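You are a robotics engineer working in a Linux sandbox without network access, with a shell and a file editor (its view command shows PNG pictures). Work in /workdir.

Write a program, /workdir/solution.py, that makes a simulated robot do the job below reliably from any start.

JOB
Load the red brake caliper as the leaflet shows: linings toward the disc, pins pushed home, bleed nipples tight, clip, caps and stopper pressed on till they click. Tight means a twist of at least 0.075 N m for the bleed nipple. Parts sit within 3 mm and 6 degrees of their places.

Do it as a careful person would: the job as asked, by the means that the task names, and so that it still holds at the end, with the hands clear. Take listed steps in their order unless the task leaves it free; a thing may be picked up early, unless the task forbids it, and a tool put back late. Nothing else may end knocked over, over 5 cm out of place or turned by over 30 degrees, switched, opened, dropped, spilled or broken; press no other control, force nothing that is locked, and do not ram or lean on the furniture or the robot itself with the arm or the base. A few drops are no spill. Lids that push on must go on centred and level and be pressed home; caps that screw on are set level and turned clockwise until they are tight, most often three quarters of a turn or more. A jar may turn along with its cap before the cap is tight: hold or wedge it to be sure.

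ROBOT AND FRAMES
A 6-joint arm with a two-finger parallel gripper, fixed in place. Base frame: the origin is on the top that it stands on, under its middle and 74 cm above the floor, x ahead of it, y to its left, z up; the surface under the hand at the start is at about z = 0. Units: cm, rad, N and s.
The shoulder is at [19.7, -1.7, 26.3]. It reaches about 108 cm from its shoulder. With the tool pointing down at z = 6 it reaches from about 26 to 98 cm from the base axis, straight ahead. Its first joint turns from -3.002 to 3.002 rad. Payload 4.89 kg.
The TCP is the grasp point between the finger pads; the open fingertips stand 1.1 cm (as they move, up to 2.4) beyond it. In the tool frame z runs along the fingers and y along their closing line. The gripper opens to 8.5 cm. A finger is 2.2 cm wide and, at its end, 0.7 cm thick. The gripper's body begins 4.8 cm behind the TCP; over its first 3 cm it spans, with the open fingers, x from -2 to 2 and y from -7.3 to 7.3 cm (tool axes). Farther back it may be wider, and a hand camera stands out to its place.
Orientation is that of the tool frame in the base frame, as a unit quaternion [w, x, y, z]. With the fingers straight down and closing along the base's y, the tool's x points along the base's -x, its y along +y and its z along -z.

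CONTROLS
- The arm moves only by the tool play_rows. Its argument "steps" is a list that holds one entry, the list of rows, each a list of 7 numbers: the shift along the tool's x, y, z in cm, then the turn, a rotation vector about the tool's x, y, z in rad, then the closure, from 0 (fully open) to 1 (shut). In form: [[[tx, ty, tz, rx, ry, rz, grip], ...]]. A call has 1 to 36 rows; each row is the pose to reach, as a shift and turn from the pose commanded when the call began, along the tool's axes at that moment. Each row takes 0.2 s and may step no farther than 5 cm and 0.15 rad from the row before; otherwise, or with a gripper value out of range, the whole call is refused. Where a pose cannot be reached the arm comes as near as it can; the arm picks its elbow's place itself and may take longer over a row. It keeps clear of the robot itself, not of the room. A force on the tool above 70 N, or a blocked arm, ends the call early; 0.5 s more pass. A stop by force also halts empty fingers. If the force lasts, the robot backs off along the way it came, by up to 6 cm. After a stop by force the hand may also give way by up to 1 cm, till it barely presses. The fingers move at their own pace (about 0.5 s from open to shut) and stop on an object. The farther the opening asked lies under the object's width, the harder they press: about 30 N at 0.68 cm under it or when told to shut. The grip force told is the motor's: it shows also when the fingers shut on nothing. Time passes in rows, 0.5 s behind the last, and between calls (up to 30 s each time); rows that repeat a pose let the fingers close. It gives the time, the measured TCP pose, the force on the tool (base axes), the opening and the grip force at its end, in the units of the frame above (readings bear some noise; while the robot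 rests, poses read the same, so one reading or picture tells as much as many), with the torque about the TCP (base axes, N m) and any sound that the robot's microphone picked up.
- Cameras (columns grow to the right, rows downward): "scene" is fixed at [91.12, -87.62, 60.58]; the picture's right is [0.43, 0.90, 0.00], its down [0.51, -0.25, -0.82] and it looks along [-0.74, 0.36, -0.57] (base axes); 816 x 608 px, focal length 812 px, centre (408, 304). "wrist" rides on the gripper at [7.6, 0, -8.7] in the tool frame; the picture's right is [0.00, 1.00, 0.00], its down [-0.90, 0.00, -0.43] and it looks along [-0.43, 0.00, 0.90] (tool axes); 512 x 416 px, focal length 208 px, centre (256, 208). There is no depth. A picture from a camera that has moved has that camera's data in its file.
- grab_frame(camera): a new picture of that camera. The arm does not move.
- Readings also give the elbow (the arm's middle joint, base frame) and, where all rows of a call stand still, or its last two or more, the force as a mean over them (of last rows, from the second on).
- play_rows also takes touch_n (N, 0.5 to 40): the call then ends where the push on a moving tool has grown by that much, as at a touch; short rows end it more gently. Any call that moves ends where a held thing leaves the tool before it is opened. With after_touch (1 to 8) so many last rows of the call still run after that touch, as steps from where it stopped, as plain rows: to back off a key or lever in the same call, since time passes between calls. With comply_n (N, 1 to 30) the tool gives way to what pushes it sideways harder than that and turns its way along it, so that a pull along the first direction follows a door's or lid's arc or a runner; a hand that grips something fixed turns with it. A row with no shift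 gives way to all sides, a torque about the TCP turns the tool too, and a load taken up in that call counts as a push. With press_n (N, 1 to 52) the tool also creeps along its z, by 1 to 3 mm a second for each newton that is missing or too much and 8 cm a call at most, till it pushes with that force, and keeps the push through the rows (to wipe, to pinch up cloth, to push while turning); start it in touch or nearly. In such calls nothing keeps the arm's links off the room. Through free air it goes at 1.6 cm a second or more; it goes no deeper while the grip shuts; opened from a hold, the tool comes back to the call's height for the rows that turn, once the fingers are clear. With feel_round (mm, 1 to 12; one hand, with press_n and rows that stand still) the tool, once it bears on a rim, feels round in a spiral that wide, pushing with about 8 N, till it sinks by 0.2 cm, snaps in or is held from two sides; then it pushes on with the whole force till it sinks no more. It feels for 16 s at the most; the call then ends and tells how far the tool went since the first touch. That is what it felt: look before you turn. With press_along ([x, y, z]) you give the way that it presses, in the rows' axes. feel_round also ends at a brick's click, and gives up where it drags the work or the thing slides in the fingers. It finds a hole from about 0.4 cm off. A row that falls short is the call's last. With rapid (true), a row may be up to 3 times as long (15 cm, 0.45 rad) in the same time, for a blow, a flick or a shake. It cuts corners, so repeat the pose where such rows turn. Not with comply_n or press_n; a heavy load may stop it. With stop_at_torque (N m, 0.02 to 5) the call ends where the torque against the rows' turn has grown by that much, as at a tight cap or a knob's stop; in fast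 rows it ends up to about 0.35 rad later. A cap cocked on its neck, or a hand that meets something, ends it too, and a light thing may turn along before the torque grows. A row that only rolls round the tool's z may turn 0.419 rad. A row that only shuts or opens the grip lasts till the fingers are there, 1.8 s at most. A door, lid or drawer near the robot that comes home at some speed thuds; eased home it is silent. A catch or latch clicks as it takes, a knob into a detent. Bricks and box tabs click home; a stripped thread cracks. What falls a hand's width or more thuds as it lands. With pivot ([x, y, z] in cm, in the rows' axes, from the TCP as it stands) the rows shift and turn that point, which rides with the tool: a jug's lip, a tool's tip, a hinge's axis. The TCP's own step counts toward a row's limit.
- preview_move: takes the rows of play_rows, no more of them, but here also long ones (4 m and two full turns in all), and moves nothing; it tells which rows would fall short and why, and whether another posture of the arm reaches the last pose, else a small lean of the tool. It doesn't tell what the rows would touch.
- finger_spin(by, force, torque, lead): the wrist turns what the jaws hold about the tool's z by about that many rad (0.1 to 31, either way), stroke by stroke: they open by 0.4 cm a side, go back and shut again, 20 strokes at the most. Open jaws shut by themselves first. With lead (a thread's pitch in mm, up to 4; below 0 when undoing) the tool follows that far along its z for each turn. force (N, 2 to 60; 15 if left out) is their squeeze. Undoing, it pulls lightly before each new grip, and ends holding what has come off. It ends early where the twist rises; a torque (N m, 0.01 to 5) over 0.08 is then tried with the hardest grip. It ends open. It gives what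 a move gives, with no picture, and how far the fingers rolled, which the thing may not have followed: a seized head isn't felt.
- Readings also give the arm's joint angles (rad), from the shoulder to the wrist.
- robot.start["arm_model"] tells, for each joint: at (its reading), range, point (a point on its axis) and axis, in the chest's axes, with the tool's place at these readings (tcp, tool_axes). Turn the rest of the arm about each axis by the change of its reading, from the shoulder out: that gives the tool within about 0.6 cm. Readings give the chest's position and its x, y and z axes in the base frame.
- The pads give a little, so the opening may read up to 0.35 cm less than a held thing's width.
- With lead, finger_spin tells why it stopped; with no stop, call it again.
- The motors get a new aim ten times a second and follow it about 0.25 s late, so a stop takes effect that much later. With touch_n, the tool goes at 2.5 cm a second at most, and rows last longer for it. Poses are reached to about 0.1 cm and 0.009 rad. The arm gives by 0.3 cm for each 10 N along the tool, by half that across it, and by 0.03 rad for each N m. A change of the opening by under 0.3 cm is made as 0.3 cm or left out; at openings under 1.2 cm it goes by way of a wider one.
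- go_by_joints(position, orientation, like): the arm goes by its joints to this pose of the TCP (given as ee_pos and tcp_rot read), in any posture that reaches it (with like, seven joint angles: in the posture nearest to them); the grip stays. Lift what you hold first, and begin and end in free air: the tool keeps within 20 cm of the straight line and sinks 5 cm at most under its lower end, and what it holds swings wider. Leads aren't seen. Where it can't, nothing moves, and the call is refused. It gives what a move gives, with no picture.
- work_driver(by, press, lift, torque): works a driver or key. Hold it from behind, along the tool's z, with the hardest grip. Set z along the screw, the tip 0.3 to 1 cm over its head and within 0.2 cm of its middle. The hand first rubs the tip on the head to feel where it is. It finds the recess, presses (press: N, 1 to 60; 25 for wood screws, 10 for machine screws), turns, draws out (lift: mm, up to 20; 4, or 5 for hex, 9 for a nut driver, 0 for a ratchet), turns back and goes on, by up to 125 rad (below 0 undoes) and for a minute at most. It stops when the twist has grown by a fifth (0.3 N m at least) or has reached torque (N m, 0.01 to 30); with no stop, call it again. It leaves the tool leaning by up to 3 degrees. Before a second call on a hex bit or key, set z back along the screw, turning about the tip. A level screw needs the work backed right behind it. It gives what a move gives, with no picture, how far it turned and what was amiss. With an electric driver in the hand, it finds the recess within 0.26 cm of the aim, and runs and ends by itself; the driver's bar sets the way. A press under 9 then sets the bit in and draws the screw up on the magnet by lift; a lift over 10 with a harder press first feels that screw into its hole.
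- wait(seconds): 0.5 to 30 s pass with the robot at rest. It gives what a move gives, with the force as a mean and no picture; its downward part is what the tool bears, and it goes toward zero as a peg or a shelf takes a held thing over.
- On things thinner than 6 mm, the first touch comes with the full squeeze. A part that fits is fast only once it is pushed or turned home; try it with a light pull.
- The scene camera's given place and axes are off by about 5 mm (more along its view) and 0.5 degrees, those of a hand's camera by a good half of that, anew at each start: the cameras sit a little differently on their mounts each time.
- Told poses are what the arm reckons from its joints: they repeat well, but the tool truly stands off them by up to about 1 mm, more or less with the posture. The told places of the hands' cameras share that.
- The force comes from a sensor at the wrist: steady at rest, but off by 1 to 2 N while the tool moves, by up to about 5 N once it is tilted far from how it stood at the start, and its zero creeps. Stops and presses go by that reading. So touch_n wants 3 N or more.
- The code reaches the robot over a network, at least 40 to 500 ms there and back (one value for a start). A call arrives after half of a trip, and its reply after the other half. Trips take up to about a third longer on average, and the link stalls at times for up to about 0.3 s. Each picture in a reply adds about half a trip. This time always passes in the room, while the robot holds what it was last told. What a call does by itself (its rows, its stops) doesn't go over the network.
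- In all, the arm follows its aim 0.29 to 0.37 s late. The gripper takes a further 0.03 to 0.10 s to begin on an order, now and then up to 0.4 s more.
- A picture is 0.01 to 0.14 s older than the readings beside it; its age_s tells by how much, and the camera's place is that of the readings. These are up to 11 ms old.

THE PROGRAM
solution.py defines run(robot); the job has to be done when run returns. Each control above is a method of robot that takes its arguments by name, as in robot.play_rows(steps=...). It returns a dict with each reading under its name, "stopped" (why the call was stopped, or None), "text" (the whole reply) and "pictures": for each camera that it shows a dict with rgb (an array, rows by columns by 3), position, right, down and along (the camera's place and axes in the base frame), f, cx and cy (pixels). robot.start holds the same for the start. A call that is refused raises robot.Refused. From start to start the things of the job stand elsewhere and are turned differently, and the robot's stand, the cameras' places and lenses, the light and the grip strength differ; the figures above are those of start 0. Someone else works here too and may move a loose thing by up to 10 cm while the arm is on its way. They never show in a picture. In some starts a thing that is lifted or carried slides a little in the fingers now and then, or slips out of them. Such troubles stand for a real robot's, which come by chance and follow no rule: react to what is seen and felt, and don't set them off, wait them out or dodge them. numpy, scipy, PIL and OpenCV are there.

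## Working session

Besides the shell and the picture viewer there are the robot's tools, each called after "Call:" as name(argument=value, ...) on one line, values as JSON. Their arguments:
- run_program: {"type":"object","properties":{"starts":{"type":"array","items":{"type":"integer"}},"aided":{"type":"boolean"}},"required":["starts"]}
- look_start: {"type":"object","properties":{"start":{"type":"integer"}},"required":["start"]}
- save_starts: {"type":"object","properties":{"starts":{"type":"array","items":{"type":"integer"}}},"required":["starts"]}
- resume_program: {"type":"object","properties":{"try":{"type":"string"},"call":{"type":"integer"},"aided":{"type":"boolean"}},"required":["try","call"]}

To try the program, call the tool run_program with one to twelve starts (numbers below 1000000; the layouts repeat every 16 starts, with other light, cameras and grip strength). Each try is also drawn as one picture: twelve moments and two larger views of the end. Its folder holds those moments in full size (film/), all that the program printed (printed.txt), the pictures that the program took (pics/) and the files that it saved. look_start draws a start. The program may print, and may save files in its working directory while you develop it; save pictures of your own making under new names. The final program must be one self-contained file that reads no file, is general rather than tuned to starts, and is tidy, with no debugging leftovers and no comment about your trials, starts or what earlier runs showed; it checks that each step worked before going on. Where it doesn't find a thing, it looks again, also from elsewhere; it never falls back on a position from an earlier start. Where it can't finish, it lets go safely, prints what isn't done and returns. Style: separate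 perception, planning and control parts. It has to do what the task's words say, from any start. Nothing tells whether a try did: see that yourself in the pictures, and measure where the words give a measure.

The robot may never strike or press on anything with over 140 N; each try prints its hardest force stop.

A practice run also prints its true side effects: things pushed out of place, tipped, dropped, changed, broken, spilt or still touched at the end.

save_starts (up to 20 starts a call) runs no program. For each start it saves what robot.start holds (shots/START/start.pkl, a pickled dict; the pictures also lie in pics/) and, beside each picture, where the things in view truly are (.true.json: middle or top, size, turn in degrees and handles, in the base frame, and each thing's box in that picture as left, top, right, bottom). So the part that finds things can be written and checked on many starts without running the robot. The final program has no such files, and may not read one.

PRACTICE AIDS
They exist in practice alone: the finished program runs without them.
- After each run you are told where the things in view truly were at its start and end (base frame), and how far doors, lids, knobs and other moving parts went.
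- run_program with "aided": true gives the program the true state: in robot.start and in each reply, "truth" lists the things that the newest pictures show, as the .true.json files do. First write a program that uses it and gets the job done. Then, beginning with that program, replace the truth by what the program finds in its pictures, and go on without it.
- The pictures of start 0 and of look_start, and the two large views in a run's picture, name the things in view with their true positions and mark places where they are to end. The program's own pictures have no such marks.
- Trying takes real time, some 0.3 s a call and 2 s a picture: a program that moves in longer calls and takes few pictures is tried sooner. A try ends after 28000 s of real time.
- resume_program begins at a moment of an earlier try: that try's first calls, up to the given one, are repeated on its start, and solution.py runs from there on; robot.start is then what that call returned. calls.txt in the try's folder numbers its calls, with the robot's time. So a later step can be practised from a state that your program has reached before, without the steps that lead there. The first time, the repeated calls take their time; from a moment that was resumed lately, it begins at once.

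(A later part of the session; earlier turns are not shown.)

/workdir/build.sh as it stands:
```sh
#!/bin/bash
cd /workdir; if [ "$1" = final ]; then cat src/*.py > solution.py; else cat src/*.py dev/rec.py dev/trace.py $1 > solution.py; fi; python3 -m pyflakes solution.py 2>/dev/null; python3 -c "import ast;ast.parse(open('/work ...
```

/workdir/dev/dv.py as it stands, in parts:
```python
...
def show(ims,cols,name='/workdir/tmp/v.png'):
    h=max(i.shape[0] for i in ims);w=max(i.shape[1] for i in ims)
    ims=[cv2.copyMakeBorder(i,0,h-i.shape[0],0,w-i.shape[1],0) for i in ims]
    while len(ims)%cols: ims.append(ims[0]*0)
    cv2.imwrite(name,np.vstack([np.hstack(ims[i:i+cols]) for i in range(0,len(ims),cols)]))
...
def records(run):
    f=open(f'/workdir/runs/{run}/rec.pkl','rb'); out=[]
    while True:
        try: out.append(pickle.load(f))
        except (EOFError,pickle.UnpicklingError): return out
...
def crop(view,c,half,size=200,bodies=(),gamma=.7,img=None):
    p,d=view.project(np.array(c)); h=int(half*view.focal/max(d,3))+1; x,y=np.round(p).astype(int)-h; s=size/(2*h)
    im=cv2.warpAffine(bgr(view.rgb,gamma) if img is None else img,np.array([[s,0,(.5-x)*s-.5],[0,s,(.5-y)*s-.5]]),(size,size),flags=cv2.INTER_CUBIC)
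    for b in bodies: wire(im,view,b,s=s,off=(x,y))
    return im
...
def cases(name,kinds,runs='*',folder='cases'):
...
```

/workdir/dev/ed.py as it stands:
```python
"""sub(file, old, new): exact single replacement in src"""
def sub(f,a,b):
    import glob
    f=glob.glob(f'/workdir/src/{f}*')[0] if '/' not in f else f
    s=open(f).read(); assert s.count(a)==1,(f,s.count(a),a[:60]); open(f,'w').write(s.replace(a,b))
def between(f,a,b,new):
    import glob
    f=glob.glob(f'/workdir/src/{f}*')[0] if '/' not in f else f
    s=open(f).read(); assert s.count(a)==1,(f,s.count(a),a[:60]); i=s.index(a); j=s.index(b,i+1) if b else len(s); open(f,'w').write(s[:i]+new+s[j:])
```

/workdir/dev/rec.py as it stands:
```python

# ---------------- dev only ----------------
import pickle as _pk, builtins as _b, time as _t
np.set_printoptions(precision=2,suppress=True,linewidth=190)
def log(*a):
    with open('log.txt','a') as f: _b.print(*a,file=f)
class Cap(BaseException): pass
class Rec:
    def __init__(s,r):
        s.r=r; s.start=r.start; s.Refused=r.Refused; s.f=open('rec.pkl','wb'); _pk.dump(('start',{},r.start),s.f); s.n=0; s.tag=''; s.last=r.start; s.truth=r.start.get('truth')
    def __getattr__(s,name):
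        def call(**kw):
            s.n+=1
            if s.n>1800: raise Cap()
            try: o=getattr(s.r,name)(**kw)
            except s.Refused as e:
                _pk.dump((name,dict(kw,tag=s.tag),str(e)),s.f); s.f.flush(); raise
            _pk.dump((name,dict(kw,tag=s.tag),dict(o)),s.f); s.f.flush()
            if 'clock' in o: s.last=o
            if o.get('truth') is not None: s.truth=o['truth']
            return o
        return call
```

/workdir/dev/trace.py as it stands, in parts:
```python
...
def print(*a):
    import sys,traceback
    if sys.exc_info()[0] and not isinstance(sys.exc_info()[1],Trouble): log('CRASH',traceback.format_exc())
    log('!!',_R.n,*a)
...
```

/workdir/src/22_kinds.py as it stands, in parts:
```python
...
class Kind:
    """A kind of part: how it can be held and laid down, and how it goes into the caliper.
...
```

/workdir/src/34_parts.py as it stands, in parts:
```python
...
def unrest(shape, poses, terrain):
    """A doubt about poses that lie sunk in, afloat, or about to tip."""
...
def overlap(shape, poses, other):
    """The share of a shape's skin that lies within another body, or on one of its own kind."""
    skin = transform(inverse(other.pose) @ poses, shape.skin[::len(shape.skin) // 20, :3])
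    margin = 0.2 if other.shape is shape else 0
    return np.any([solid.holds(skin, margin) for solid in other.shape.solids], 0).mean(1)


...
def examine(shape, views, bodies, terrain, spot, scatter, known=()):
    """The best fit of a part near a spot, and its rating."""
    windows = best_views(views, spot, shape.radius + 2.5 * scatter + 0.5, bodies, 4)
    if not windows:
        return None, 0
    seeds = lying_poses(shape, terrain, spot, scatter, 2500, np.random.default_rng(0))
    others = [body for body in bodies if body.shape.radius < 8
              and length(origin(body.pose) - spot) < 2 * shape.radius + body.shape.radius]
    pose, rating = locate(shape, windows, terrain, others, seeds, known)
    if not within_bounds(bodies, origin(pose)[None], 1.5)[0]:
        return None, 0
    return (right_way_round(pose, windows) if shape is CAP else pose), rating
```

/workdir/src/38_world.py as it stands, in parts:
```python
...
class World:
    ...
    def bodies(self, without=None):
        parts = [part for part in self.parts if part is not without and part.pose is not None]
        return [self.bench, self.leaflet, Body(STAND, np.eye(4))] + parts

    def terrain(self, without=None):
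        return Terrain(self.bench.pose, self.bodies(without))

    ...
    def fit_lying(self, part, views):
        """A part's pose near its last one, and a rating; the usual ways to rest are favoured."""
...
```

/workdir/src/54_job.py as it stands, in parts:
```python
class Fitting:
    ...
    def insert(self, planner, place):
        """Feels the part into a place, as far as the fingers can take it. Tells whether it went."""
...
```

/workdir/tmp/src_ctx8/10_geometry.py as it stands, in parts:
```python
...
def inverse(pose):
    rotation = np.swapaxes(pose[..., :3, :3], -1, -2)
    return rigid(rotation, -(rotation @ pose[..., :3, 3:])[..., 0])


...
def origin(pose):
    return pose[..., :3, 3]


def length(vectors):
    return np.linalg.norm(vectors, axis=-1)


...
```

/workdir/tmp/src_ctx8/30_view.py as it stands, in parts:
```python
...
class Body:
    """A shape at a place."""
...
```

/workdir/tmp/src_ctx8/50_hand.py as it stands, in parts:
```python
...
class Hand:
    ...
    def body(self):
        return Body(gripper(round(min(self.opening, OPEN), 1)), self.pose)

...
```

```bash
cd /workdir/dev; export OMP_NUM_THREADS=1 OPENBLAS_NUM_THREADS=1; time timeout 570 python3 t_lying.py shim s3 s2 | cut -c1-150 | head -40
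```

```text
shim 199 near<5: 124 good 112 good&sure 111 good&<likely 0 bad&sure 15 bad&likely 21 median err 0.089
028:2:751 shim near 3.9 err 1.17 r 0.51 (array([ 6.5, 14.3,  1.3]), array([-0.08,  0.32, -0.95])) | was 0.16 0.80
028:5:369 shim near 7.9 err 0.93 r 0.31 (array([-13.2,   5.4,   2.2]), array([0.4 , 0.13, 0.91])) | was 0.86 0.21
028:5:686 shim near 8.5 err 9.55 r 0.31 (array([-17.4,  10.1,   5. ]), array([ 0.  ,  1.  , -0.03])) | was 9.94 0.36
030:0:320 shim near 9.5 err 1.61 r 0.20 (array([-11.9,   6.7,   1.5]), array([0.1 , 0.33, 0.94])) | was 5.94 0.14
030:0:441 shim near 3.9 err 0.04 r 0.21 (array([-18.5,   5.5,   4.6]), array([0.  , 1.  , 0.07])) | was 0.04 0.21
030:0:727 shim near 8.7 err 16.85 r 0.21 (array([-0. ,  2.2,  5.8]), array([-0.  ,  1.  ,  0.03])) | was 16.85 0.21
030:10:210 shim near 8.1 err 0.52 r 0.25 (array([-24.7,   7. ,   1.5]), array([ 0.36, -0.07, -0.93])) | was 0.52 0.25
030:5:234 shim near 1.7 err 0.50 r 0.41 (array([-19.7,   5.5,   4.6]), array([0.  , 1.  , 0.07])) | was 0.50 0.41
030:6:244 shim near 7.8 err 0.61 r 0.37 (array([-24.3,   6.1,   2.3]), array([-0.42, -0.35,  0.84])) | was 0.17 0.59
030:6:465 shim near 8.7 err 0.97 r 0.27 (array([-11.8,   2.6,   2.1]), array([0.21, 0.02, 0.98])) | was 0.92 0.10
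030:6:551 shim near 11.8 err 3.09 r 0.21 (array([-9.7,  2.3,  4.1]), array([ 0.59,  0.14, -0.8 ])) | was 3.61 0.19
030:8:397 shim near 5.8 err 0.48 r 0.25 (array([-9.7,  6.5,  1.6]), array([-0., -0.,  1.])) | was 0.90 0.26
030:8:517 shim near 1.9 err 1.31 r 0.48 (array([-42. ,  18.4,   1.3]), array([ 0.29, -0.07,  0.96])) | was 1.31 0.48
030:8:523 shim near 1.5 err 1.30 r 0.50 (array([-42. ,  18.4,   1.3]), array([ 0.29, -0.12,  0.95])) | was 1.30 0.50
030:8:553 shim near 2.5 err 99.00 r 0.00 False | was 99.00 0.00
030:8:680 shim near 2.2 err 1.70 r 0.48 (array([-41.8,  18.2,   1.7]), array([ 0.3 , -0.02,  0.95])) | was 1.70 0.48
030:8:686 shim near 1.6 err 1.48 r 0.43 (array([-41.9,  18.4,   1.5]), array([ 0.36, -0.07,  0.93])) | was 1.48 0.43
030:8:692 shim near 3.7 err 3.23 r 0.39 (array([-41.5,  17.5,   3. ]), array([ 0.13, -0.74,  0.67])) | was 3.23 0.39
030:8:698 shim near 2.6 err 1.49 r 0.55 (array([-41.9,  18.4,   1.5]), array([ 0.3 , -0.05,  0.95])) | was 1.49 0.55
030:8:710 shim near 2.5 err 1.78 r 0.42 (array([-41.8,  18.2,   1.7]), array([ 0.35, -0.04,  0.94])) | was 1.78 0.42
030:8:716 shim near 3.7 err 1.48 r 0.51 (array([-41.9,  18.2,   1.4]), array([ 0.26, -0.04,  0.97])) | was 1.48 0.51
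030:8:722 shim near 2.2 err 1.74 r 0.48 (array([-41.9,  18.3,   1.8]), array([ 0.38, -0.12,  0.92])) | was 1.74 0.48
030:8:762 shim near 1.2 err 1.31 r 0.54 (array([-42. ,  18.4,   1.4]), array([ 0.31, -0.15,  0.94])) | was 1.31 0.54
real	2m42.884s
user	3m52.030s
sys	0m7.292s
```

```bash
cd /workdir/dev; grep -h ' 327 fit_ly' ../runs/032_start101/log.txt | cut -c1-150; grep -h ' 325 fit_ly' ../runs/032_start98/log.txt | cut -c1-150; cat > _t.py <<'EOF'
from dv import *
ims=[]
for kind,run,n,folder in(('bleed nipple','032_start101',327,'small'),('bleed nipple','032_start98',325,'small'),('shim','028_start2',751,'cases'),('shim','030_start6',244,'cases')):
  for key,w,p,V,a,o,tr in cases('fit_lying',[kind],run,folder):
    if key.split(':')[-1]!=str(n): continue
    B=w.bench.pose; pose,r=w.fit_lying(p,V); c=origin(pose)
    near=[q for q in w.bodies(p) if q.shape.radius<8 and length(origin(q.pose)-c)<12]
    print(key,r,[(q.kind.name,origin(inverse(B)@q.pose).round(1),overlap(p.shape,np.array([pose,o[0]]),q)) for q in near],unrest(p.shape,np.array([pose,o[0]]),w.terrain(p)))
    for v in V[:3]: ims+=[crop(v,c,2+p.shape.radius,200,[Body(p.shape,pose)]+near)]
show(ims,6)
EOF
python3 _t.py
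```

```text
  327 fit_lying bleed nipple [-10.11 -12.45   0.8 ] z [-0.68  0.72  0.14] r=0.1 moved 0.07 5deg truth-est [ 7.48  1.03 -0.1 ] t90
  325 fit_lying bleed nipple [ 5.53 14.21  0.7 ] z [-0.8   0.59  0.  ] r=-0.09 moved 0.05 5deg truth-est [-6.62 -2.21 -0.  ] t90
032:101:327 0.1009161629247553 [] [0. 0.]
032:98:325 -0.09159148 [] [0.029 0.029]
028:2:751 0.507575259797349 [('shim', array([ 6.4, 21.2,  4.3]), array([0., 0.])), ('pin', array([15. ,  6.4,  2.3]), array([0., 0.])), ('clip', array([-3. , 10.9,  0.9]), array([0., 0.])), ('bleed nipple', array([ 5.5, 14.2,  0.7]), array([0.048, 0.095]))] [0.027 0.012]
030:6:244 0.37490118581962517 [('shim', array([-18.5,   9.9,   4.6]), array([0., 0.]))] [0.009 0.   ]
```

View /workdir/tmp/v.png

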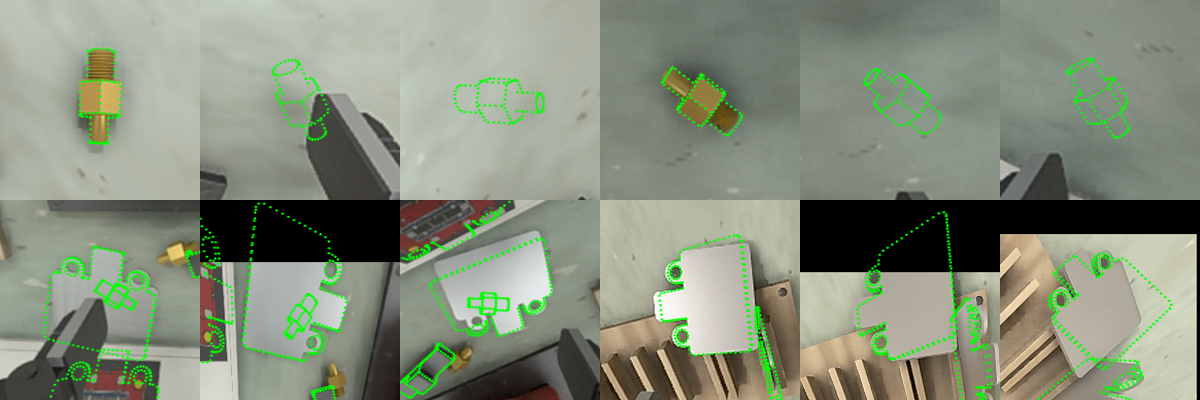

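```bash
cd /workdir/dev; cat > _e.py <<'EOF'
from ed import *
sub('34','''if body.shape.radius < 8
''','''if shape.radius <= body.shape.radius < 8
''')
EOF
python3 _e.py; export OMP_NUM_THREADS=1 OPENBLAS_NUM_THREADS=1; time timeout 570 python3 t_lying.py pad,pin,shim s4 s2 | cut -c1-150 | grep -v '030:8\|shim near' | head -30
```

```text
pad 151 near<5: 117 good 117 good&sure 113 good&<likely 0 bad&sure 2 bad&likely 3 median err 0.088
pin 88 near<5: 61 good 65 good&sure 65 good&<likely 0 bad&sure 3 bad&likely 6 median err 0.076
shim 199 near<5: 124 good 114 good&sure 113 good&<likely 0 bad&sure 13 bad&likely 19 median err 0.089
028:10:229 pad near 2.6 err 1.57 r 0.39 (array([-13.6,   5.5,   1.7]), array([-0.18, -0.01, -0.98])) 
028:10:971 pin near 7.6 err 9.88 r 0.24 (array([18.4,  6.3,  3.1]), array([-0.28, -0.06, -0.96])) 
028:5:116 pad near 2.8 err 1.33 r 0.25 (array([-13. ,   1. ,   3.9]), array([-0.81,  0.27, -0.53])) 
028:5:142 pad near 2.7 err 1.10 r 0.17 (array([-12.4,  -0.8,   3.2]), array([-0.6 , -0.02, -0.8 ])) 
028:6:657 pin near 25.4 err 19.41 r 0.42 (array([-4.3,  8.2,  0.6]), array([ 0.04, -0.98, -0.19])) 
028:6:669 pin near 19.4 err 18.69 r 0.33 (array([0.7, 8.3, 0.5]), array([-0.03, -1.  ,  0.  ])) 
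028:6:681 pin near 18.8 err 18.63 r 0.28 (array([0.9, 8.2, 1. ]), array([-0.04,  0.99,  0.16])) 
028:6:692 pin near 18.9 err 18.64 r 0.27 (array([3.5, 8.1, 1.1]), array([0.04, 1.  , 0.02])) 
030:10:71 pad near 2.2 err 0.55 r 0.45 (array([0.2, 1.9, 8.9]), array([-0.01, -0.94,  0.35])) 
030:6:704 pin near 7.6 err 0.82 r 0.40 (array([10.3,  2.5,  0.6]), array([ 0.95,  0.27, -0.16])) 
real	6m11.478s
user	8m58.114s
sys	0m24.670s
```

```bash
cd /workdir/dev; export OMP_NUM_THREADS=1 OPENBLAS_NUM_THREADS=1; time python3 t_find.py | cut -c1-170
```

```text
32 clip 0.57* -0.07 -0.22 -0.31 | pper 0.57* 0.11 0.02 | pple 0.38* 0.36* |  cap 0.61* 0.48* 0.01 -0.07 -0.39 19.6s
33 clip 0.46* 0.00 -0.07 -0.08 | pper 0.54* 0.10 0.06 | pple 0.43* 0.33* |  cap 0.62* 0.58* 0.00 0.00 0.00 17.4s
34 clip 0.51* -0.10 -0.15 -0.27 | pper 0.61* 0.13 0.11 | pple 0.43* 0.39* |  cap 0.66* 0.65* 0.00 0.00 0.00 18.7s
35 clip 0.52* -0.02 -0.06 -0.17 | pper 0.58* 0.13 0.07 | pple 0.52* 0.41* |  cap 0.73* 0.73* 0.00 0.00 -0.10 16.2s
36 clip 0.54* -0.11 -0.12 -0.47 | pper 0.50* 0.09 -0.01 | pple 0.42* 0.27* |  cap 0.58* 0.57* 0.01 0.00 0.00 15.0s
37 clip 0.63* -0.09 -0.26 -0.29 | pper 0.62* 0.10 -0.14 | pple 0.52* 0.33* |  cap 0.71* 0.67* 0.00 0.00 -0.05 16.2s
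38 clip 0.56* -0.04 -0.07 -0.27 | pper 0.65* 0.09 0.02 | pple 0.43* 0.40* |  cap 0.67* 0.55* 0.02 0.00 -0.30 15.1s
39 clip 0.49* -0.12 -0.25 -0.28 | pper 0.58* 0.07 -0.03 | pple 0.37* 0.34* |  cap 0.69* 0.65* 0.00 0.00 -0.06 17.5s
40 clip 0.50* -0.08 -0.11 -0.14 | pper 0.48* 0.12 0.05 | pple 0.46* 0.36* 0.00 |  cap 0.71* 0.53* 0.00 0.00 -0.05 18.0s
42 clip 0.50* -0.08 -0.10 -0.36 | pper 0.60* 0.10 0.06 | pple 0.46* 0.43* |  cap 0.67* 0.58* 0.01 0.00 -0.78 14.6s
43 clip 0.44* -0.07 -0.09 -0.31 | pper 0.55* 0.10 -0.23 | pple 0.42* 0.21* |  cap 0.70* 0.59* 0.14 0.05 0.03 16.5s
44 clip 0.24* -0.00 -0.21 -0.28 | pper 0.60* 0.18 0.13 | pple 0.43* 0.35* |  cap 0.61* 0.59* 0.00 0.00 0.00 14.9s
45 clip 0.61* -0.05 -0.08 -0.14 | pper 0.57* 0.19 -0.17 | pple 0.37* 0.30* |  cap 0.60* 0.48* 0.00 0.00 0.00 17.1s
46 clip 0.57* -0.06 -0.07 -0.08 | pper 0.67* 0.14 -0.10 | pple 0.43* 0.36* |  cap 0.63* 0.56* 0.00 -0.07 -0.10 16.2s
47 clip 0.53* -0.08 -0.21 -0.26 | pper 0.63* 0.11 0.06 | pple 0.44* 0.43* |  cap 0.66* 0.61* 0.10 0.00 -0.01 15.7s
48 clip 0.57* -0.08 -0.10 -0.12 | pper 0.57* 0.11 0.08 | pple 0.41* 0.35* |  cap 0.60* 0.49* 0.00 -0.11 -0.31 16.6s
real	4m30.230s
user	3m57.210s
sys	0m11.256s
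```

```bash
cd /workdir; ./build.sh; cd dev; python3 replay.py 011_start33 x >/dev/null 2>&1; grep -c HOME ../tmp/f/log.txt; grep 'CRASH\|END' ../tmp/f/log.txt | head -3
```

```text
7
END 595 t=822 cpu 92 rss 283
```

Call:
run_program(starts=[112,113,114,115,116,117,118,119,120,121,124,127], aided=true)

```text
start 112: the program ran to its end; ended at 1127 s after 567 calls; force stops 0; side effects: none; picture: runs/033_start112/film.png
truly, at the start (base frame, cm): caliper pad middle [45.2, -75.8, 4.0], turned 135.0 degrees; pad shim middle [38.2, -82.7, 4.6], turned 135.0 degrees; pad pin middle [11.5, -57.0, 2.3], turned 135.0 degrees; caliper pad middle [41.8, -79.1, 4.0], turned 135.0 degrees; pad shim middle [35.3, -85.7, 4.6], turned 135.0 degrees; pad pin middle [14.0, -59.5, 2.3], turned 135.0 degrees; spring clip middle [10.3, -40.4, 0.9], turned -180.0 degrees; bleed nipple middle [14.5, -43.9, 0.7], turned -171.0 degrees; bleed nipple middle [4.9, -47.2, 0.7], turned 9.0 degrees; dust cap middle [28.8, -55.9, 1.4], turned 43.0 degrees; dust cap middle [17.0, -73.7, 0.8], turned -71.0 degrees; port stopper middle [13.6, -69.9, 0.9], turned -40.0 degrees; head gasket middle [-12.9, -37.1, 1.9], turned 135.0 degrees; cylinder barrel middle [-22.5, -33.1, 2.7], turned 45.0 degrees; thick washer middle [-8.1, -30.9, 2.0], turned 135.0 degrees; thick washer middle [-5.6, -33.4, 2.0], turned 135.0 degrees
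truly, at the end (base frame, cm): caliper pad middle [30.1, -64.6, 5.3], turned -45.0 degrees; pad shim middle [30.7, -64.0, 5.8], turned 135.0 degrees; pad pin middle [27.7, -63.6, 7.6], turned 135.0 degrees; caliper pad middle [28.2, -66.6, 5.2], turned 135.0 degrees; pad shim middle [27.5, -67.3, 5.8], turned 135.0 degrees; pad pin middle [31.1, -67.0, 7.6], turned 135.0 degrees; spring clip middle [29.2, -65.6, 8.3], turned 135.0 degrees; bleed nipple middle [27.9, -59.1, 7.8], turned 121.0 degrees; bleed nipple middle [22.7, -64.3, 7.8], turned 148.0 degrees; dust cap middle [27.9, -59.1, 9.1], turned 38.0 degrees; dust cap middle [22.7, -64.3, 9.1], turned -9.0 degrees; port stopper middle [35.7, -66.9, 7.5], turned 5.0 degrees

start 113: the program ran to its end; ended at 1515 s after 643 calls; force stops 0; side effects: none; picture: runs/033_start113/film.png
truly, at the start (base frame, cm): caliper pad middle [21.6, 85.5, 4.0], turned -90.0 degrees; pad shim middle [31.5, 85.5, 4.6], turned -90.0 degrees; pad pin middle [32.2, 48.5, 2.3], turned -90.0 degrees; caliper pad middle [26.4, 85.5, 4.0], turned -90.0 degrees; pad shim middle [35.7, 85.5, 4.6], turned -90.0 degrees; pad pin middle [32.2, 52.0, 2.3], turned -90.0 degrees; spring clip middle [13.3, 50.6, 0.9], turned -117.0 degrees; bleed nipple middle [23.2, 55.5, 0.8], turned -13.0 degrees; bleed nipple middle [23.1, 39.6, 0.7], turned -147.0 degrees; dust cap middle [30.3, 36.5, 0.8], turned 171.0 degrees; dust cap middle [19.3, 78.6, 0.8], turned -58.0 degrees; port stopper middle [24.9, 77.7, 0.9], turned -96.0 degrees; caliper leaflet middle [55.3, 67.3, 13.3], turned -96.0 degrees; thick washer middle [27.6, 26.9, 2.0], turned -90.0 degrees; base gasket middle [35.4, 25.9, 1.9], turned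 -90.0 degrees; thick washer middle [27.6, 23.3, 2.0], turned -90.0 degrees
truly, at the end (base frame, cm): caliper pad middle [24.4, 67.1, 5.2], turned 90.0 degrees; pad shim middle [23.5, 67.0, 5.8], turned -90.0 degrees; pad pin middle [25.4, 64.6, 7.6], turned -90.0 degrees; caliper pad middle [27.2, 67.0, 5.2], turned -90.0 degrees; pad shim middle [28.1, 67.0, 5.8], turned -90.0 degrees; pad pin middle [25.4, 69.4, 7.6], turned -90.0 degrees; spring clip middle [25.8, 67.0, 8.3], turned -90.0 degrees; bleed nipple middle [22.1, 61.5, 7.8], turned -97.0 degrees; dust cap middle [22.1, 61.5, 9.1], turned -45.0 degrees; port stopper middle [22.1, 72.5, 7.5], turned 161.0 degrees; caliper leaflet middle [55.3, 67.3, 13.3], turned -96.0 degrees

start 114: the program ran to its end; ended at 1266 s after 581 calls; force stops 0; side effects: none; picture: runs/033_start114/film.png
truly, at the start (base frame, cm): caliper pad middle [21.7, 85.5, 4.0], turned -90.0 degrees; pad shim middle [31.5, 85.5, 4.6], turned -90.0 degrees; pad pin middle [32.2, 48.4, 2.3], turned -90.0 degrees; caliper pad middle [26.5, 85.5, 4.0], turned -90.0 degrees; pad shim middle [35.7, 85.5, 4.6], turned -90.0 degrees; pad pin middle [32.2, 52.0, 2.3], turned -90.0 degrees; spring clip middle [36.7, 70.0, 0.9], turned 106.0 degrees; bleed nipple middle [39.1, 42.7, 0.7], turned -144.0 degrees; bleed nipple middle [40.0, 61.5, 0.7], turned 144.0 degrees; dust cap middle [34.1, 37.5, 0.8], turned 52.0 degrees; dust cap middle [11.7, 42.8, 0.8], turned -33.0 degrees; port stopper middle [17.2, 51.4, 0.9], turned 65.0 degrees; base gasket middle [35.4, 25.9, 1.9], turned -90.0 degrees; head gasket middle [35.4, 17.1, 1.9], turned -90.0 degrees; thick washer middle [27.6, 26.9, 2.0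], turned -90.0 degrees; thick washer middle [27.6, 23.3, 2.0], turned -90.0 degrees
truly, at the end (base frame, cm): caliper pad middle [24.4, 67.1, 5.2], turned 90.0 degrees; pad shim middle [23.4, 67.0, 5.8], turned 90.0 degrees; pad pin middle [25.4, 64.6, 7.6], turned -90.0 degrees; caliper pad middle [27.2, 67.1, 5.3], turned -90.0 degrees; pad shim middle [28.2, 67.0, 5.8], turned 90.0 degrees; pad pin middle [25.4, 69.4, 7.6], turned -90.0 degrees; spring clip middle [25.8, 67.0, 8.3], turned -90.0 degrees; bleed nipple middle [22.1, 61.5, 7.8], turned 90.0 degrees; bleed nipple middle [29.5, 61.5, 7.8], turned 16.0 degrees; dust cap middle [29.5, 61.5, 9.1], turned -80.0 degrees; dust cap middle [22.1, 61.5, 9.1], turned -60.0 degrees; port stopper middle [22.1, 72.5, 7.5], turned 93.0 degrees; caliper leaflet middle [54.9, 70.1, 13.3], turned -94.0 degrees

start 115: the program ran to its end; ended at 1472 s after 600 calls; force stops 0; side effects: none; picture: runs/033_start115/film.png
truly, at the start (base frame, cm): caliper pad middle [21.7, 75.5, 4.0], turned -90.0 degrees; pad shim middle [31.5, 75.5, 4.6], turned -90.0 degrees; pad pin middle [32.2, 38.4, 2.3], turned -90.0 degrees; caliper pad middle [26.5, 75.5, 4.0], turned -90.0 degrees; pad shim middle [35.7, 75.5, 4.6], turned -90.0 degrees; pad pin middle [32.2, 42.0, 2.3], turned -90.0 degrees; spring clip middle [37.9, 32.0, 1.3], turned 136.0 degrees; bleed nipple middle [37.3, 53.9, 0.7], turned -94.0 degrees; bleed nipple middle [11.4, 50.5, 0.7], turned -1.0 degrees; dust cap middle [39.6, 59.5, 0.8], turned -144.0 degrees; dust cap middle [41.3, 50.8, 0.8], turned 80.0 degrees; port stopper middle [22.6, 26.4, 0.9], turned 6.0 degrees
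truly, at the end (base frame, cm): caliper pad middle [24.4, 57.0, 5.2], turned 90.0 degrees; pad shim middle [23.5, 57.0, 5.8], turned -90.0 degrees; pad pin middle [25.4, 54.6, 7.6], turned -90.0 degrees; caliper pad middle [27.2, 57.1, 5.2], turned -90.0 degrees; pad shim middle [28.2, 57.0, 5.8], turned -90.0 degrees; pad pin middle [25.4, 59.4, 7.6], turned -90.0 degrees; spring clip middle [25.8, 57.0, 8.3], turned -90.0 degrees; bleed nipple middle [22.1, 51.5, 7.8], turned -149.0 degrees; dust cap middle [22.1, 51.5, 9.1], turned 103.0 degrees; port stopper middle [22.1, 62.5, 7.5], turned 18.0 degrees; lead boot middle [13.7, 108.7, 1.0], turned 179.0 degrees; lead boot middle [21.1, 108.9, 1.0], turned 179.0 degrees; lead boot middle [17.4, 110.1, 1.0], turned 179.0 degrees; lead boot middle [24.8, 109.7, 1.0], turned 179.0 degrees; caliper leaflet middle [55.5, 62.3, 13.3], turned -93.0 degrees

start 116: the program ran to its end; ended at 1216 s after 611 calls; force stops 0; side effects: none; picture: runs/033_start116/film.png
truly, at the start (base frame, cm): caliper pad middle [21.7, 85.5, 4.0], turned -90.0 degrees; pad shim middle [31.5, 85.5, 4.6], turned -90.0 degrees; pad pin middle [32.2, 48.4, 2.3], turned -90.0 degrees; caliper pad middle [26.5, 85.5, 4.0], turned -90.0 degrees; pad shim middle [35.7, 85.5, 4.6], turned -90.0 degrees; pad pin middle [32.2, 52.0, 2.3], turned -90.0 degrees; spring clip middle [41.2, 62.3, 0.9], turned -126.0 degrees; bleed nipple middle [16.4, 49.3, 0.7], turned 99.0 degrees; bleed nipple middle [18.5, 41.4, 0.7], turned -91.0 degrees; dust cap middle [39.5, 35.8, 0.8], turned -96.0 degrees; dust cap middle [16.3, 64.4, 0.7], turned 87.0 degrees; port stopper middle [21.7, 41.4, 0.8], turned -84.0 degrees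; thick washer middle [27.6, 26.9, 2.0], turned -90.0 degrees; dowel sleeve middle [23.0, 23.3, 1.6], turned -90.0 degrees; thick washer middle [27.6, 23.3, 2.0], turned -90.0 degrees; dowel sleeve middle [23.0, 19.7, 1.6], turned -90.0 degrees
truly, at the end (base frame, cm): caliper pad middle [24.4, 67.1, 5.2], turned 90.0 degrees; pad shim middle [23.5, 67.0, 5.8], turned 90.0 degrees; pad pin middle [25.4, 64.6, 7.6], turned -90.0 degrees; caliper pad middle [27.2, 67.1, 5.3], turned -90.0 degrees; pad shim middle [28.0, 67.0, 5.8], turned 90.0 degrees; pad pin middle [25.4, 69.4, 7.6], turned -90.0 degrees; spring clip middle [25.8, 67.0, 8.3], turned 90.0 degrees; bleed nipple middle [29.5, 61.5, 7.8], turned 89.0 degrees; bleed nipple middle [22.1, 61.5, 7.8], turned 1.0 degrees; dust cap middle [29.5, 61.5, 9.1], turned -5.0 degrees; dust cap middle [22.1, 61.5, 9.1], turned 146.0 degrees; port stopper middle [22.1, 72.5, 7.5], turned -173.0 degrees

start 117: the program ran to its end; ended at 1403 s after 599 calls; force stops 0; side effects: none; picture: runs/033_start117/film.png
truly, at the start (base frame, cm): caliper pad middle [45.2, -68.7, 4.0], turned 135.0 degrees; pad shim middle [38.2, -75.7, 4.6], turned 135.0 degrees; pad pin middle [11.5, -49.9, 2.3], turned 135.0 degrees; caliper pad middle [41.8, -72.1, 4.0], turned 135.0 degrees; pad shim middle [35.3, -78.6, 4.6], turned 135.0 degrees; pad pin middle [14.0, -52.4, 2.3], turned 135.0 degrees; spring clip middle [35.8, -46.7, 0.9], turned 172.0 degrees; bleed nipple middle [42.7, -61.2, 0.7], turned -61.0 degrees; bleed nipple middle [32.1, -51.0, 1.3], turned 25.0 degrees; dust cap middle [20.2, -67.6, 0.8], turned 76.0 degrees; dust cap middle [9.6, -63.2, 0.8], turned -78.0 degrees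; port stopper middle [3.0, -52.1, 0.8], turned -108.0 degrees; base gasket middle [-6.7, -36.3, 1.9], turned 135.0 degrees; head gasket middle [-12.9, -30.1, 1.9], turned 135.0 degrees; thick washer middle [-3.0, -28.9, 2.0], turned 135.0 degrees; thick washer middle [-5.6, -26.4, 2.0], turned 135.0 degrees
truly, at the end (base frame, cm): caliper pad middle [30.1, -57.5, 5.2], turned -45.0 degrees; pad shim middle [30.8, -56.9, 5.8], turned 135.0 degrees; pad pin middle [27.7, -56.6, 7.6], turned 135.0 degrees; caliper pad middle [28.2, -59.5, 5.2], turned 135.0 degrees; pad shim middle [27.5, -60.2, 5.8], turned 135.0 degrees; pad pin middle [31.2, -60.0, 7.6], turned 135.0 degrees; spring clip middle [29.2, -58.5, 8.3], turned -45.0 degrees; bleed nipple middle [22.7, -57.3, 7.8], turned 45.0 degrees; bleed nipple middle [27.9, -52.0, 7.8], turned 98.0 degrees; dust cap middle [27.9, -52.0, 9.1], turned 163.0 degrees; dust cap middle [22.7, -57.3, 9.1], turned 178.0 degrees; port stopper middle [35.7, -59.8, 7.5], turned -49.0 degrees; caliper leaflet middle [7.5, -80.9, 13.3], turned 136.0 degrees

start 118: the program ran to its end; ended at 3 s after 4 calls; force stops 0; side effects: none; picture: runs/033_start118/film.png
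truly, at the start (base frame, cm): caliper pad middle [45.2, -68.7, 4.0], turned 135.0 degrees; pad shim middle [38.2, -75.7, 4.6], turned 135.0 degrees; pad pin middle [11.5, -49.9, 2.3], turned 135.0 degrees; caliper pad middle [41.8, -72.1, 4.0], turned 135.0 degrees; pad shim middle [35.3, -78.6, 4.6], turned 135.0 degrees; pad pin middle [14.0, -52.4, 2.3], turned 135.0 degrees; spring clip middle [25.4, -72.3, 0.9], turned 47.0 degrees; bleed nipple middle [36.4, -68.6, 0.7], turned -74.0 degrees; bleed nipple middle [8.4, -40.7, 0.7], turned -135.0 degrees; dust cap middle [19.0, -65.8, 0.8], turned -32.0 degrees; dust cap middle [-2.9, -49.2, 0.8], turned -138.0 degrees; port stopper middle [49.7, -58.2, 0.9], turned -43.0 degrees; base gasket middle [-6.7, -36.3, 1.9], turned 135.0 degrees; thick washer middle [-0.5, -31.5, 2.0], turned 135.0 degrees; head gasket middle [-12.9, -30.1, 1.9], turned 135.0 degrees; thick washer middle [-3.0, -28.9, 2.0], turned 135.0 degrees
truly, at the end (base frame, cm): caliper pad middle [45.2, -68.7, 4.0], turned 135.0 degrees; pad shim middle [38.2, -75.7, 4.6], turned 135.0 degrees; pad pin middle [11.5, -49.9, 2.3], turned 135.0 degrees; caliper pad middle [41.8, -72.1, 4.0], turned 135.0 degrees; pad shim middle [35.3, -78.6, 4.6], turned 135.0 degrees; pad pin middle [14.0, -52.4, 2.3], turned 135.0 degrees; spring clip middle [25.4, -72.3, 0.9], turned 47.0 degrees; bleed nipple middle [36.4, -68.6, 0.7], turned -74.0 degrees; bleed nipple middle [8.4, -40.7, 0.7], turned -135.0 degrees; dust cap middle [19.0, -65.8, 0.8], turned -32.0 degrees; dust cap middle [-2.9, -49.2, 0.8], turned -138.0 degrees; port stopper middle [49.7, -58.2, 0.9], turned -43.0 degrees

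start 119: the program ran to its end; ended at 1339 s after 675 calls; force stops 0; side effects: none; picture: runs/033_start119/film.png
truly, at the start (base frame, cm): caliper pad middle [45.1, -68.7, 4.0], turned 135.0 degrees; pad shim middle [38.2, -75.7, 4.6], turned 135.0 degrees; pad pin middle [11.5, -50.0, 2.3], turned 135.0 degrees; caliper pad middle [41.8, -72.1, 4.0], turned 135.0 degrees; pad shim middle [35.2, -78.6, 4.6], turned 135.0 degrees; pad pin middle [14.0, -52.4, 2.3], turned 135.0 degrees; spring clip middle [5.8, -42.7, 0.9], turned 3.0 degrees; bleed nipple middle [23.1, -49.6, 0.7], turned -78.0 degrees; bleed nipple middle [11.6, -32.2, 0.7], turned -84.0 degrees; dust cap middle [48.9, -52.1, 0.8], turned -32.0 degrees; dust cap middle [15.4, -62.4, 0.8], turned -107.0 degrees; port stopper middle [16.2, -68.4, 0.9], turned -38.0 degrees; thick washer middle [-0.5, -31.5, 2.0], turned 135.0 degrees; dowel sleeve middle [0.2, -25.7, 1.6], turned 135.0 degrees; thick washer middle [-3.0, -28.9, 2.0], turned 135.0 degrees; dowel sleeve middle [-2.3, -23.1, 1.6], turned 135.0 degrees
truly, at the end (base frame, cm): caliper pad middle [30.2, -57.7, 5.3], turned -45.0 degrees; pad shim middle [30.9, -56.9, 5.8], turned -45.0 degrees; pad pin middle [27.7, -56.6, 7.6], turned 135.0 degrees; caliper pad middle [28.1, -59.5, 5.3], turned 135.0 degrees; pad shim middle [27.5, -60.3, 5.8], turned -45.0 degrees; pad pin middle [31.1, -60.0, 7.6], turned 135.0 degrees; spring clip middle [29.1, -58.5, 8.3], turned -45.0 degrees; bleed nipple middle [22.6, -57.3, 7.8], turned 117.0 degrees; bleed nipple middle [27.9, -52.0, 7.8], turned 101.0 degrees; dust cap middle [27.9, -52.0, 9.1], turned 59.0 degrees; dust cap middle [22.6, -57.3, 9.1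], turned -121.0 degrees; port stopper middle [35.6, -59.8, 7.5], turned 110.0 degrees; caliper leaflet middle [13.9, -86.7, 13.3], turned 134.0 degrees

start 120: the program ran to its end; ended at 1226 s after 630 calls; force stops 0; side effects: none; picture: runs/033_start120/film.png
truly, at the start (base frame, cm): caliper pad middle [21.7, 80.5, 4.0], turned -90.0 degrees; pad shim middle [31.5, 80.5, 4.6], turned -90.0 degrees; pad pin middle [32.2, 43.4, 2.3], turned -90.0 degrees; caliper pad middle [26.5, 80.5, 4.0], turned -90.0 degrees; pad shim middle [35.7, 80.5, 4.6], turned -90.0 degrees; pad pin middle [32.2, 47.0, 2.3], turned -90.0 degrees; spring clip middle [24.7, 31.6, 0.9], turned -122.0 degrees; bleed nipple middle [14.1, 37.1, 0.7], turned -55.0 degrees; bleed nipple middle [31.9, 72.7, 0.7], turned 133.0 degrees; dust cap middle [24.3, 38.4, 1.6], turned 133.0 degrees; dust cap middle [40.2, 48.7, 0.8], turned -140.0 degrees; port stopper middle [28.7, 53.2, 1.5], turned -28.0 degrees; base gasket middle [35.4, 20.9, 1.9], turned -90.0 degrees; thick washer middle [27.6, 21.9, 2.0], turned -90.0 degrees; head gasket middle [35.4, 12.1, 1.9], turned -90.0 degrees; thick washer middle [27.6, 18.3, 2.0], turned -90.0 degrees
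truly, at the end (base frame, cm): caliper pad middle [24.4, 62.1, 5.2], turned 90.0 degrees; pad shim middle [23.5, 62.0, 5.8], turned 90.0 degrees; pad pin middle [25.4, 59.6, 7.6], turned -90.0 degrees; caliper pad middle [27.2, 62.1, 5.3], turned -90.0 degrees; pad shim middle [28.0, 62.1, 5.8], turned 90.0 degrees; pad pin middle [25.4, 64.4, 7.6], turned -90.0 degrees; spring clip middle [25.8, 62.0, 8.3], turned -90.0 degrees; bleed nipple middle [22.1, 56.5, 7.8], turned -105.0 degrees; dust cap middle [22.1, 56.5, 9.1], turned -177.0 degrees; port stopper middle [22.1, 67.5, 7.5], turned 150.0 degrees

start 121: the program ran to its end; ended at 1297 s after 608 calls; force stops 0; side effects: none; picture: runs/033_start121/film.png
truly, at the start (base frame, cm): caliper pad middle [45.2, -68.7, 4.0], turned 135.0 degrees; pad shim middle [38.2, -75.7, 4.6], turned 135.0 degrees; pad pin middle [11.5, -49.9, 2.3], turned 135.0 degrees; caliper pad middle [41.8, -72.1, 4.0], turned 135.0 degrees; pad shim middle [35.3, -78.6, 4.6], turned 135.0 degrees; pad pin middle [14.0, -52.4, 2.3], turned 135.0 degrees; spring clip middle [16.2, -39.3, 2.3], turned 13.0 degrees; bleed nipple middle [29.8, -44.4, 0.7], turned 167.0 degrees; bleed nipple middle [35.3, -49.3, 0.7], turned -32.0 degrees; dust cap middle [14.1, -64.8, 0.8], turned -88.0 degrees; dust cap middle [18.7, -63.9, 0.8], turned -37.0 degrees; port stopper middle [48.4, -63.0, 0.9], turned -61.0 degrees; caliper leaflet middle [6.8, -76.3, 13.3], turned 135.0 degrees; base gasket middle [-6.7, -36.3, 1.9], turned 135.0 degrees
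truly, at the end (base frame, cm): caliper pad middle [30.1, -57.5, 5.2], turned -45.0 degrees; pad shim middle [30.8, -56.9, 5.8], turned -45.0 degrees; pad pin middle [27.7, -56.6, 7.6], turned 135.0 degrees; caliper pad middle [28.1, -59.4, 5.2], turned 135.0 degrees; pad shim middle [27.6, -60.2, 5.8], turned -45.0 degrees; pad pin middle [31.1, -60.0, 7.6], turned 135.0 degrees; spring clip middle [29.2, -58.5, 8.3], turned -45.0 degrees; bleed nipple middle [27.9, -52.0, 7.8], turned 105.0 degrees; bleed nipple middle [22.7, -57.3, 7.8], turned -144.0 degrees; dust cap middle [27.9, -52.0, 9.1], turned -51.0 degrees; dust cap middle [22.7, -57.3, 9.1], turned -149.0 degrees; port stopper middle [35.7, -59.8, 7.5], turned -166.0 degrees; caliper leaflet middle [6.8, -76.3, 13.3], turned 135.0 degrees

start 124: the program ran to its end; ended at 1218 s after 624 calls; force stops 0; side effects: none; picture: runs/033_start124/film.png
truly, at the start (base frame, cm): caliper pad middle [38.1, -68.7, 4.0], turned 135.0 degrees; pad shim middle [31.1, -75.7, 4.6], turned 135.0 degrees; pad pin middle [4.4, -49.9, 2.3], turned 135.0 degrees; caliper pad middle [34.7, -72.1, 4.0], turned 135.0 degrees; pad shim middle [28.2, -78.6, 4.6], turned 135.0 degrees; pad pin middle [6.9, -52.4, 2.3], turned 135.0 degrees; spring clip middle [23.8, -69.4, 0.9], turned 5.0 degrees; bleed nipple middle [-0.1, -59.1, 0.7], turned 172.0 degrees; bleed nipple middle [1.6, -37.0, 0.7], turned -141.0 degrees; dust cap middle [12.5, -73.4, 0.8], turned 149.0 degrees; dust cap middle [15.9, -34.7, 0.8], turned 150.0 degrees; port stopper middle [17.8, -68.2, 0.9], turned -132.0 degrees; caliper leaflet middle [2.5, -80.8, 13.3], turned 136.0 degrees
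truly, at the end (base frame, cm): caliper pad middle [23.0, -57.5, 5.2], turned -45.0 degrees; pad shim middle [23.7, -56.8, 5.8], turned 135.0 degrees; pad pin middle [20.7, -56.6, 7.6], turned 135.0 degrees; caliper pad middle [21.1, -59.5, 5.2], turned 135.0 degrees; pad shim middle [20.5, -60.2, 5.8], turned 135.0 degrees; pad pin middle [24.1, -59.9, 7.6], turned 135.0 degrees; spring clip middle [22.1, -58.5, 8.3], turned -45.0 degrees; bleed nipple middle [15.6, -57.3, 7.8], turned -120.0 degrees; bleed nipple middle [20.8, -52.0, 7.8], turned -46.0 degrees; dust cap middle [15.6, -57.3, 9.1], turned 36.0 degrees; dust cap middle [20.8, -52.0, 9.1], turned -135.0 degrees; port stopper middle [28.6, -59.8, 7.5], turned -19.0 degrees; caliper leaflet middle [2.5, -80.8, 13.3], turned 136.0 degrees; lead boot middle [62.1, -91.9, 1.0], turned 44.0 degrees; lead boot middle [60.1, -95.1, 1.0], turned 44.0 degrees

start 127: the program ran to its end; ended at 1273 s after 572 calls; force stops 0; side effects: none; picture: runs/033_start127/film.png
truly, at the start (base frame, cm): caliper pad middle [21.7, 85.5, 4.0], turned -90.0 degrees; pad shim middle [31.5, 85.5, 4.6], turned -90.0 degrees; pad pin middle [32.2, 48.4, 2.3], turned -90.0 degrees; caliper pad middle [26.5, 85.5, 4.0], turned -90.0 degrees; pad shim middle [35.7, 85.5, 4.6], turned -90.0 degrees; pad pin middle [32.2, 52.0, 2.3], turned -90.0 degrees; spring clip middle [32.3, 37.9, 0.9], turned 64.0 degrees; bleed nipple middle [40.8, 53.5, 0.7], turned -62.0 degrees; bleed nipple middle [38.3, 62.4, 0.7], turned 23.0 degrees; dust cap middle [38.4, 73.6, 0.8], turned -56.0 degrees; dust cap middle [26.4, 40.1, 0.8], turned 68.0 degrees; port stopper middle [15.7, 62.0, 0.9], turned -4.0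 degrees; thick washer middle [27.6, 26.9, 2.0], turned -90.0 degrees; base gasket middle [35.4, 25.9, 1.9], turned -90.0 degrees; thick washer middle [27.6, 23.3, 2.0], turned -90.0 degrees; thick washer middle [27.6, 19.7, 2.0], turned -90.0 degrees
truly, at the end (base frame, cm): caliper pad middle [24.4, 66.9, 5.2], turned 90.0 degrees; pad shim middle [23.5, 67.0, 5.8], turned -90.0 degrees; pad pin middle [25.4, 64.6, 7.6], turned -90.0 degrees; caliper pad middle [27.2, 67.0, 5.2], turned -90.0 degrees; pad shim middle [28.2, 67.0, 5.8], turned -90.0 degrees; pad pin middle [25.4, 69.4, 7.6], turned -90.0 degrees; spring clip middle [25.8, 67.0, 8.3], turned 90.0 degrees; bleed nipple middle [29.5, 61.5, 7.8], turned -179.0 degrees; bleed nipple middle [22.1, 61.5, 7.8], turned -165.0 degrees; dust cap middle [29.5, 61.5, 9.1], turned 45.0 degrees; dust cap middle [22.1, 61.5, 9.1], turned 84.0 degrees; port stopper middle [22.1, 72.5, 7.5], turned 154.0 degrees; caliper leaflet middle [55.0, 66.6, 13.3], turned -93.0 degrees
```

```bash
cd /workdir; for d in runs/033_*; do echo $d $(grep -c HOME $d/log.txt) $(grep '!!\|CRASH' $d/log.txt | cut -c1-90 | tr '\n' ';'); done; cat runs/033_start118/log.txt; cat runs/033_start118/calls.txt | cut -c1-200; python3 - <<'EOF'
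import sys; sys.path.insert(0,'dev')
from dv import *
R=records('033_start118'); print(R[0][2]['joint angles'],R[0][2]['ee_pos'])
for n,k,o in R[1:]: print(n,o if isinstance(o,str) else (o['joint angles'],o['stopped']))
EOF
```

```text
runs/033_start112 16
runs/033_start113 16
runs/033_start114 16 !! 487 stopper: it has been moved;
runs/033_start115 16
runs/033_start116 16
runs/033_start117 16
runs/033_start118 0 !! 3 Stopped: the arm cannot get clear of its mast: the robot refused a move: it found no ;
runs/033_start119 16 !! 484 cap: it has been moved;!! 584 stopper: it slipped out of the fingers;
runs/033_start120 16
runs/033_start121 16
runs/033_start124 16
runs/033_start127 16
!! 3 Stopped: the arm cannot get clear of its mast: the robot refused a move: it found no way there; nothing moved. Not done: pad, shim, pin, clip, bleed nipple, cap, stopper
END 4 t=3 cpu 1 rss 96
1 1.2 s go_by_joints
2 2.4 s go_by_joints
3 3.3 s play_rows
[1.566, -1.634, 0.0, 1.487, -0.145, 1.573, 1.562] [-7.55, -38.02, 38.22]
go_by_joints ([1.566, -1.443, 0.0, 1.218, -0.22, 1.573, 1.562], None)
go_by_joints ([1.566, -1.251, 0.0, 0.951, -0.297, 1.573, 1.562], None)
go_by_joints it found no way there; nothing moved
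play_rows ([1.567, -1.251, 0.0, 0.951, -0.298, 1.573, 1.564], None)
```

```bash
cd /workdir; ls runs/033_start118 runs/033_start118/film | head -30; ls runs | grep -E 'start(41|57|89)$'; ls dev/e*.py; head -c 1500 dev/e9.py; python3 - <<'EOF'
import sys; sys.path.insert(0,'dev')
from dv import *
R=records('033_start118'); m=R[0][2]['arm_model']; print({k:np.round(v,2).tolist() if k!='x' else 0 for k,v in m.items() if not isinstance(v,str)}); print(R[0][2]['elbow'],R[0][2]['chest position'])
EOF
```

```text
runs/033_start118:
calls.txt
film
film.png
fits.pkl
log.txt
pics
printed.txt
rec.pkl
solution.py

runs/033_start118/film:
00_0s.png
01_0s.png
02_0s.png
03_0s.png
04_0s.png
05_0s.png
06_3s.png
07_3s.png
08_3s.png
09_3s.png
10_3s.png
11_3s.png
011_start41
013_start41
014_start41
014_start57
015_start41
015_start57
022_start41
022_start57
023_start57
024_start41
024_start57
025_start57
026_start41
dev/e1.py
dev/e2.py
dev/e3.py
dev/e4.py
dev/e5.py
dev/e6.py
dev/e7.py
dev/e8.py
dev/e9.py
dev/ed.py
def run(robot):
    robot=Rec(robot); hand=Hand(robot); log(robot.start['joint angles'])
    m=robot.start['arm_model']; chest=np.array(robot.start['chest position'])
    def fk(q):
        T=np.eye(4)
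        for a,p,d in zip(np.array(m['axis']),np.array(m['point'])+chest,np.insert(q,2,0)-np.array(m['at'])): T=T@shift(p)@turn(unit(a),d)@shift(-p)
        return T@rigid(Rotation.from_matrix(np.transpose(m['tool_axes'])).as_matrix(),m['tcp']+chest)
    q0=np.delete(robot.start['joint angles'],2); s=q0[0]; w=q0[5]
    def full(c): return np.array([s+.025*c[0],q0[1]+.05*c[1],np.clip(q0[2]-.075*c[1],.25,3),0,1.57,w])
    def pose(c):
        q=full(c); q[3]=q[1]+q[2]; return fk(q)
    seen={(0,0):[]}; todo=[(0,0)]; tried=set(); n=0
    while todo and n<260:
        c=todo.pop(0)
        for d in ((1,0),(-1,0),(0,1),(0,-1)):
            nxt=(c[0]+d[0],c[1]+d[1])
            if nxt in seen or nxt[1]<0 or (nxt,d) in tried: continue
            tried.add((nxt,d)); path=seen[c]; path=path[len(path)%2::2][:-1]+path[-1:] if len(path)>24 else path
            ray=[(c[0]+k*d[0],c[1]+k*d[1]) for k in range(1,min(12,36-len(path))+1)]; ray=[r for r in ray if r[1]>=0]
            if not ray: continue
            n+=1; o=robot.preview_move(steps=[[r+[0] for r in untwist(inverse(hand.pose)@np.array([pose(x) for x in path+ray])).tolist()]]); f=o.get('would fall short')
            good=len(ray) if f is None else int(f[f.index('(row ')+5:].split(':')[0])-1-len(path)
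            for k in range(maxTraceback (most recent call last):
  File "<stdin>", line 3, in <module>
    return _wrapfunc(a, 'round', decimals=decimals, out=out)
    return _wrapit(obj, method, *args, **kwds)
    result = getattr(arr, method)(*args, **kwds)
numpy._core._exceptions._UFuncOutputCastingError: Cannot cast ufunc 'multiply' output from dtype('float64') to dtype('bool') with casting rule 'same_kind'
```

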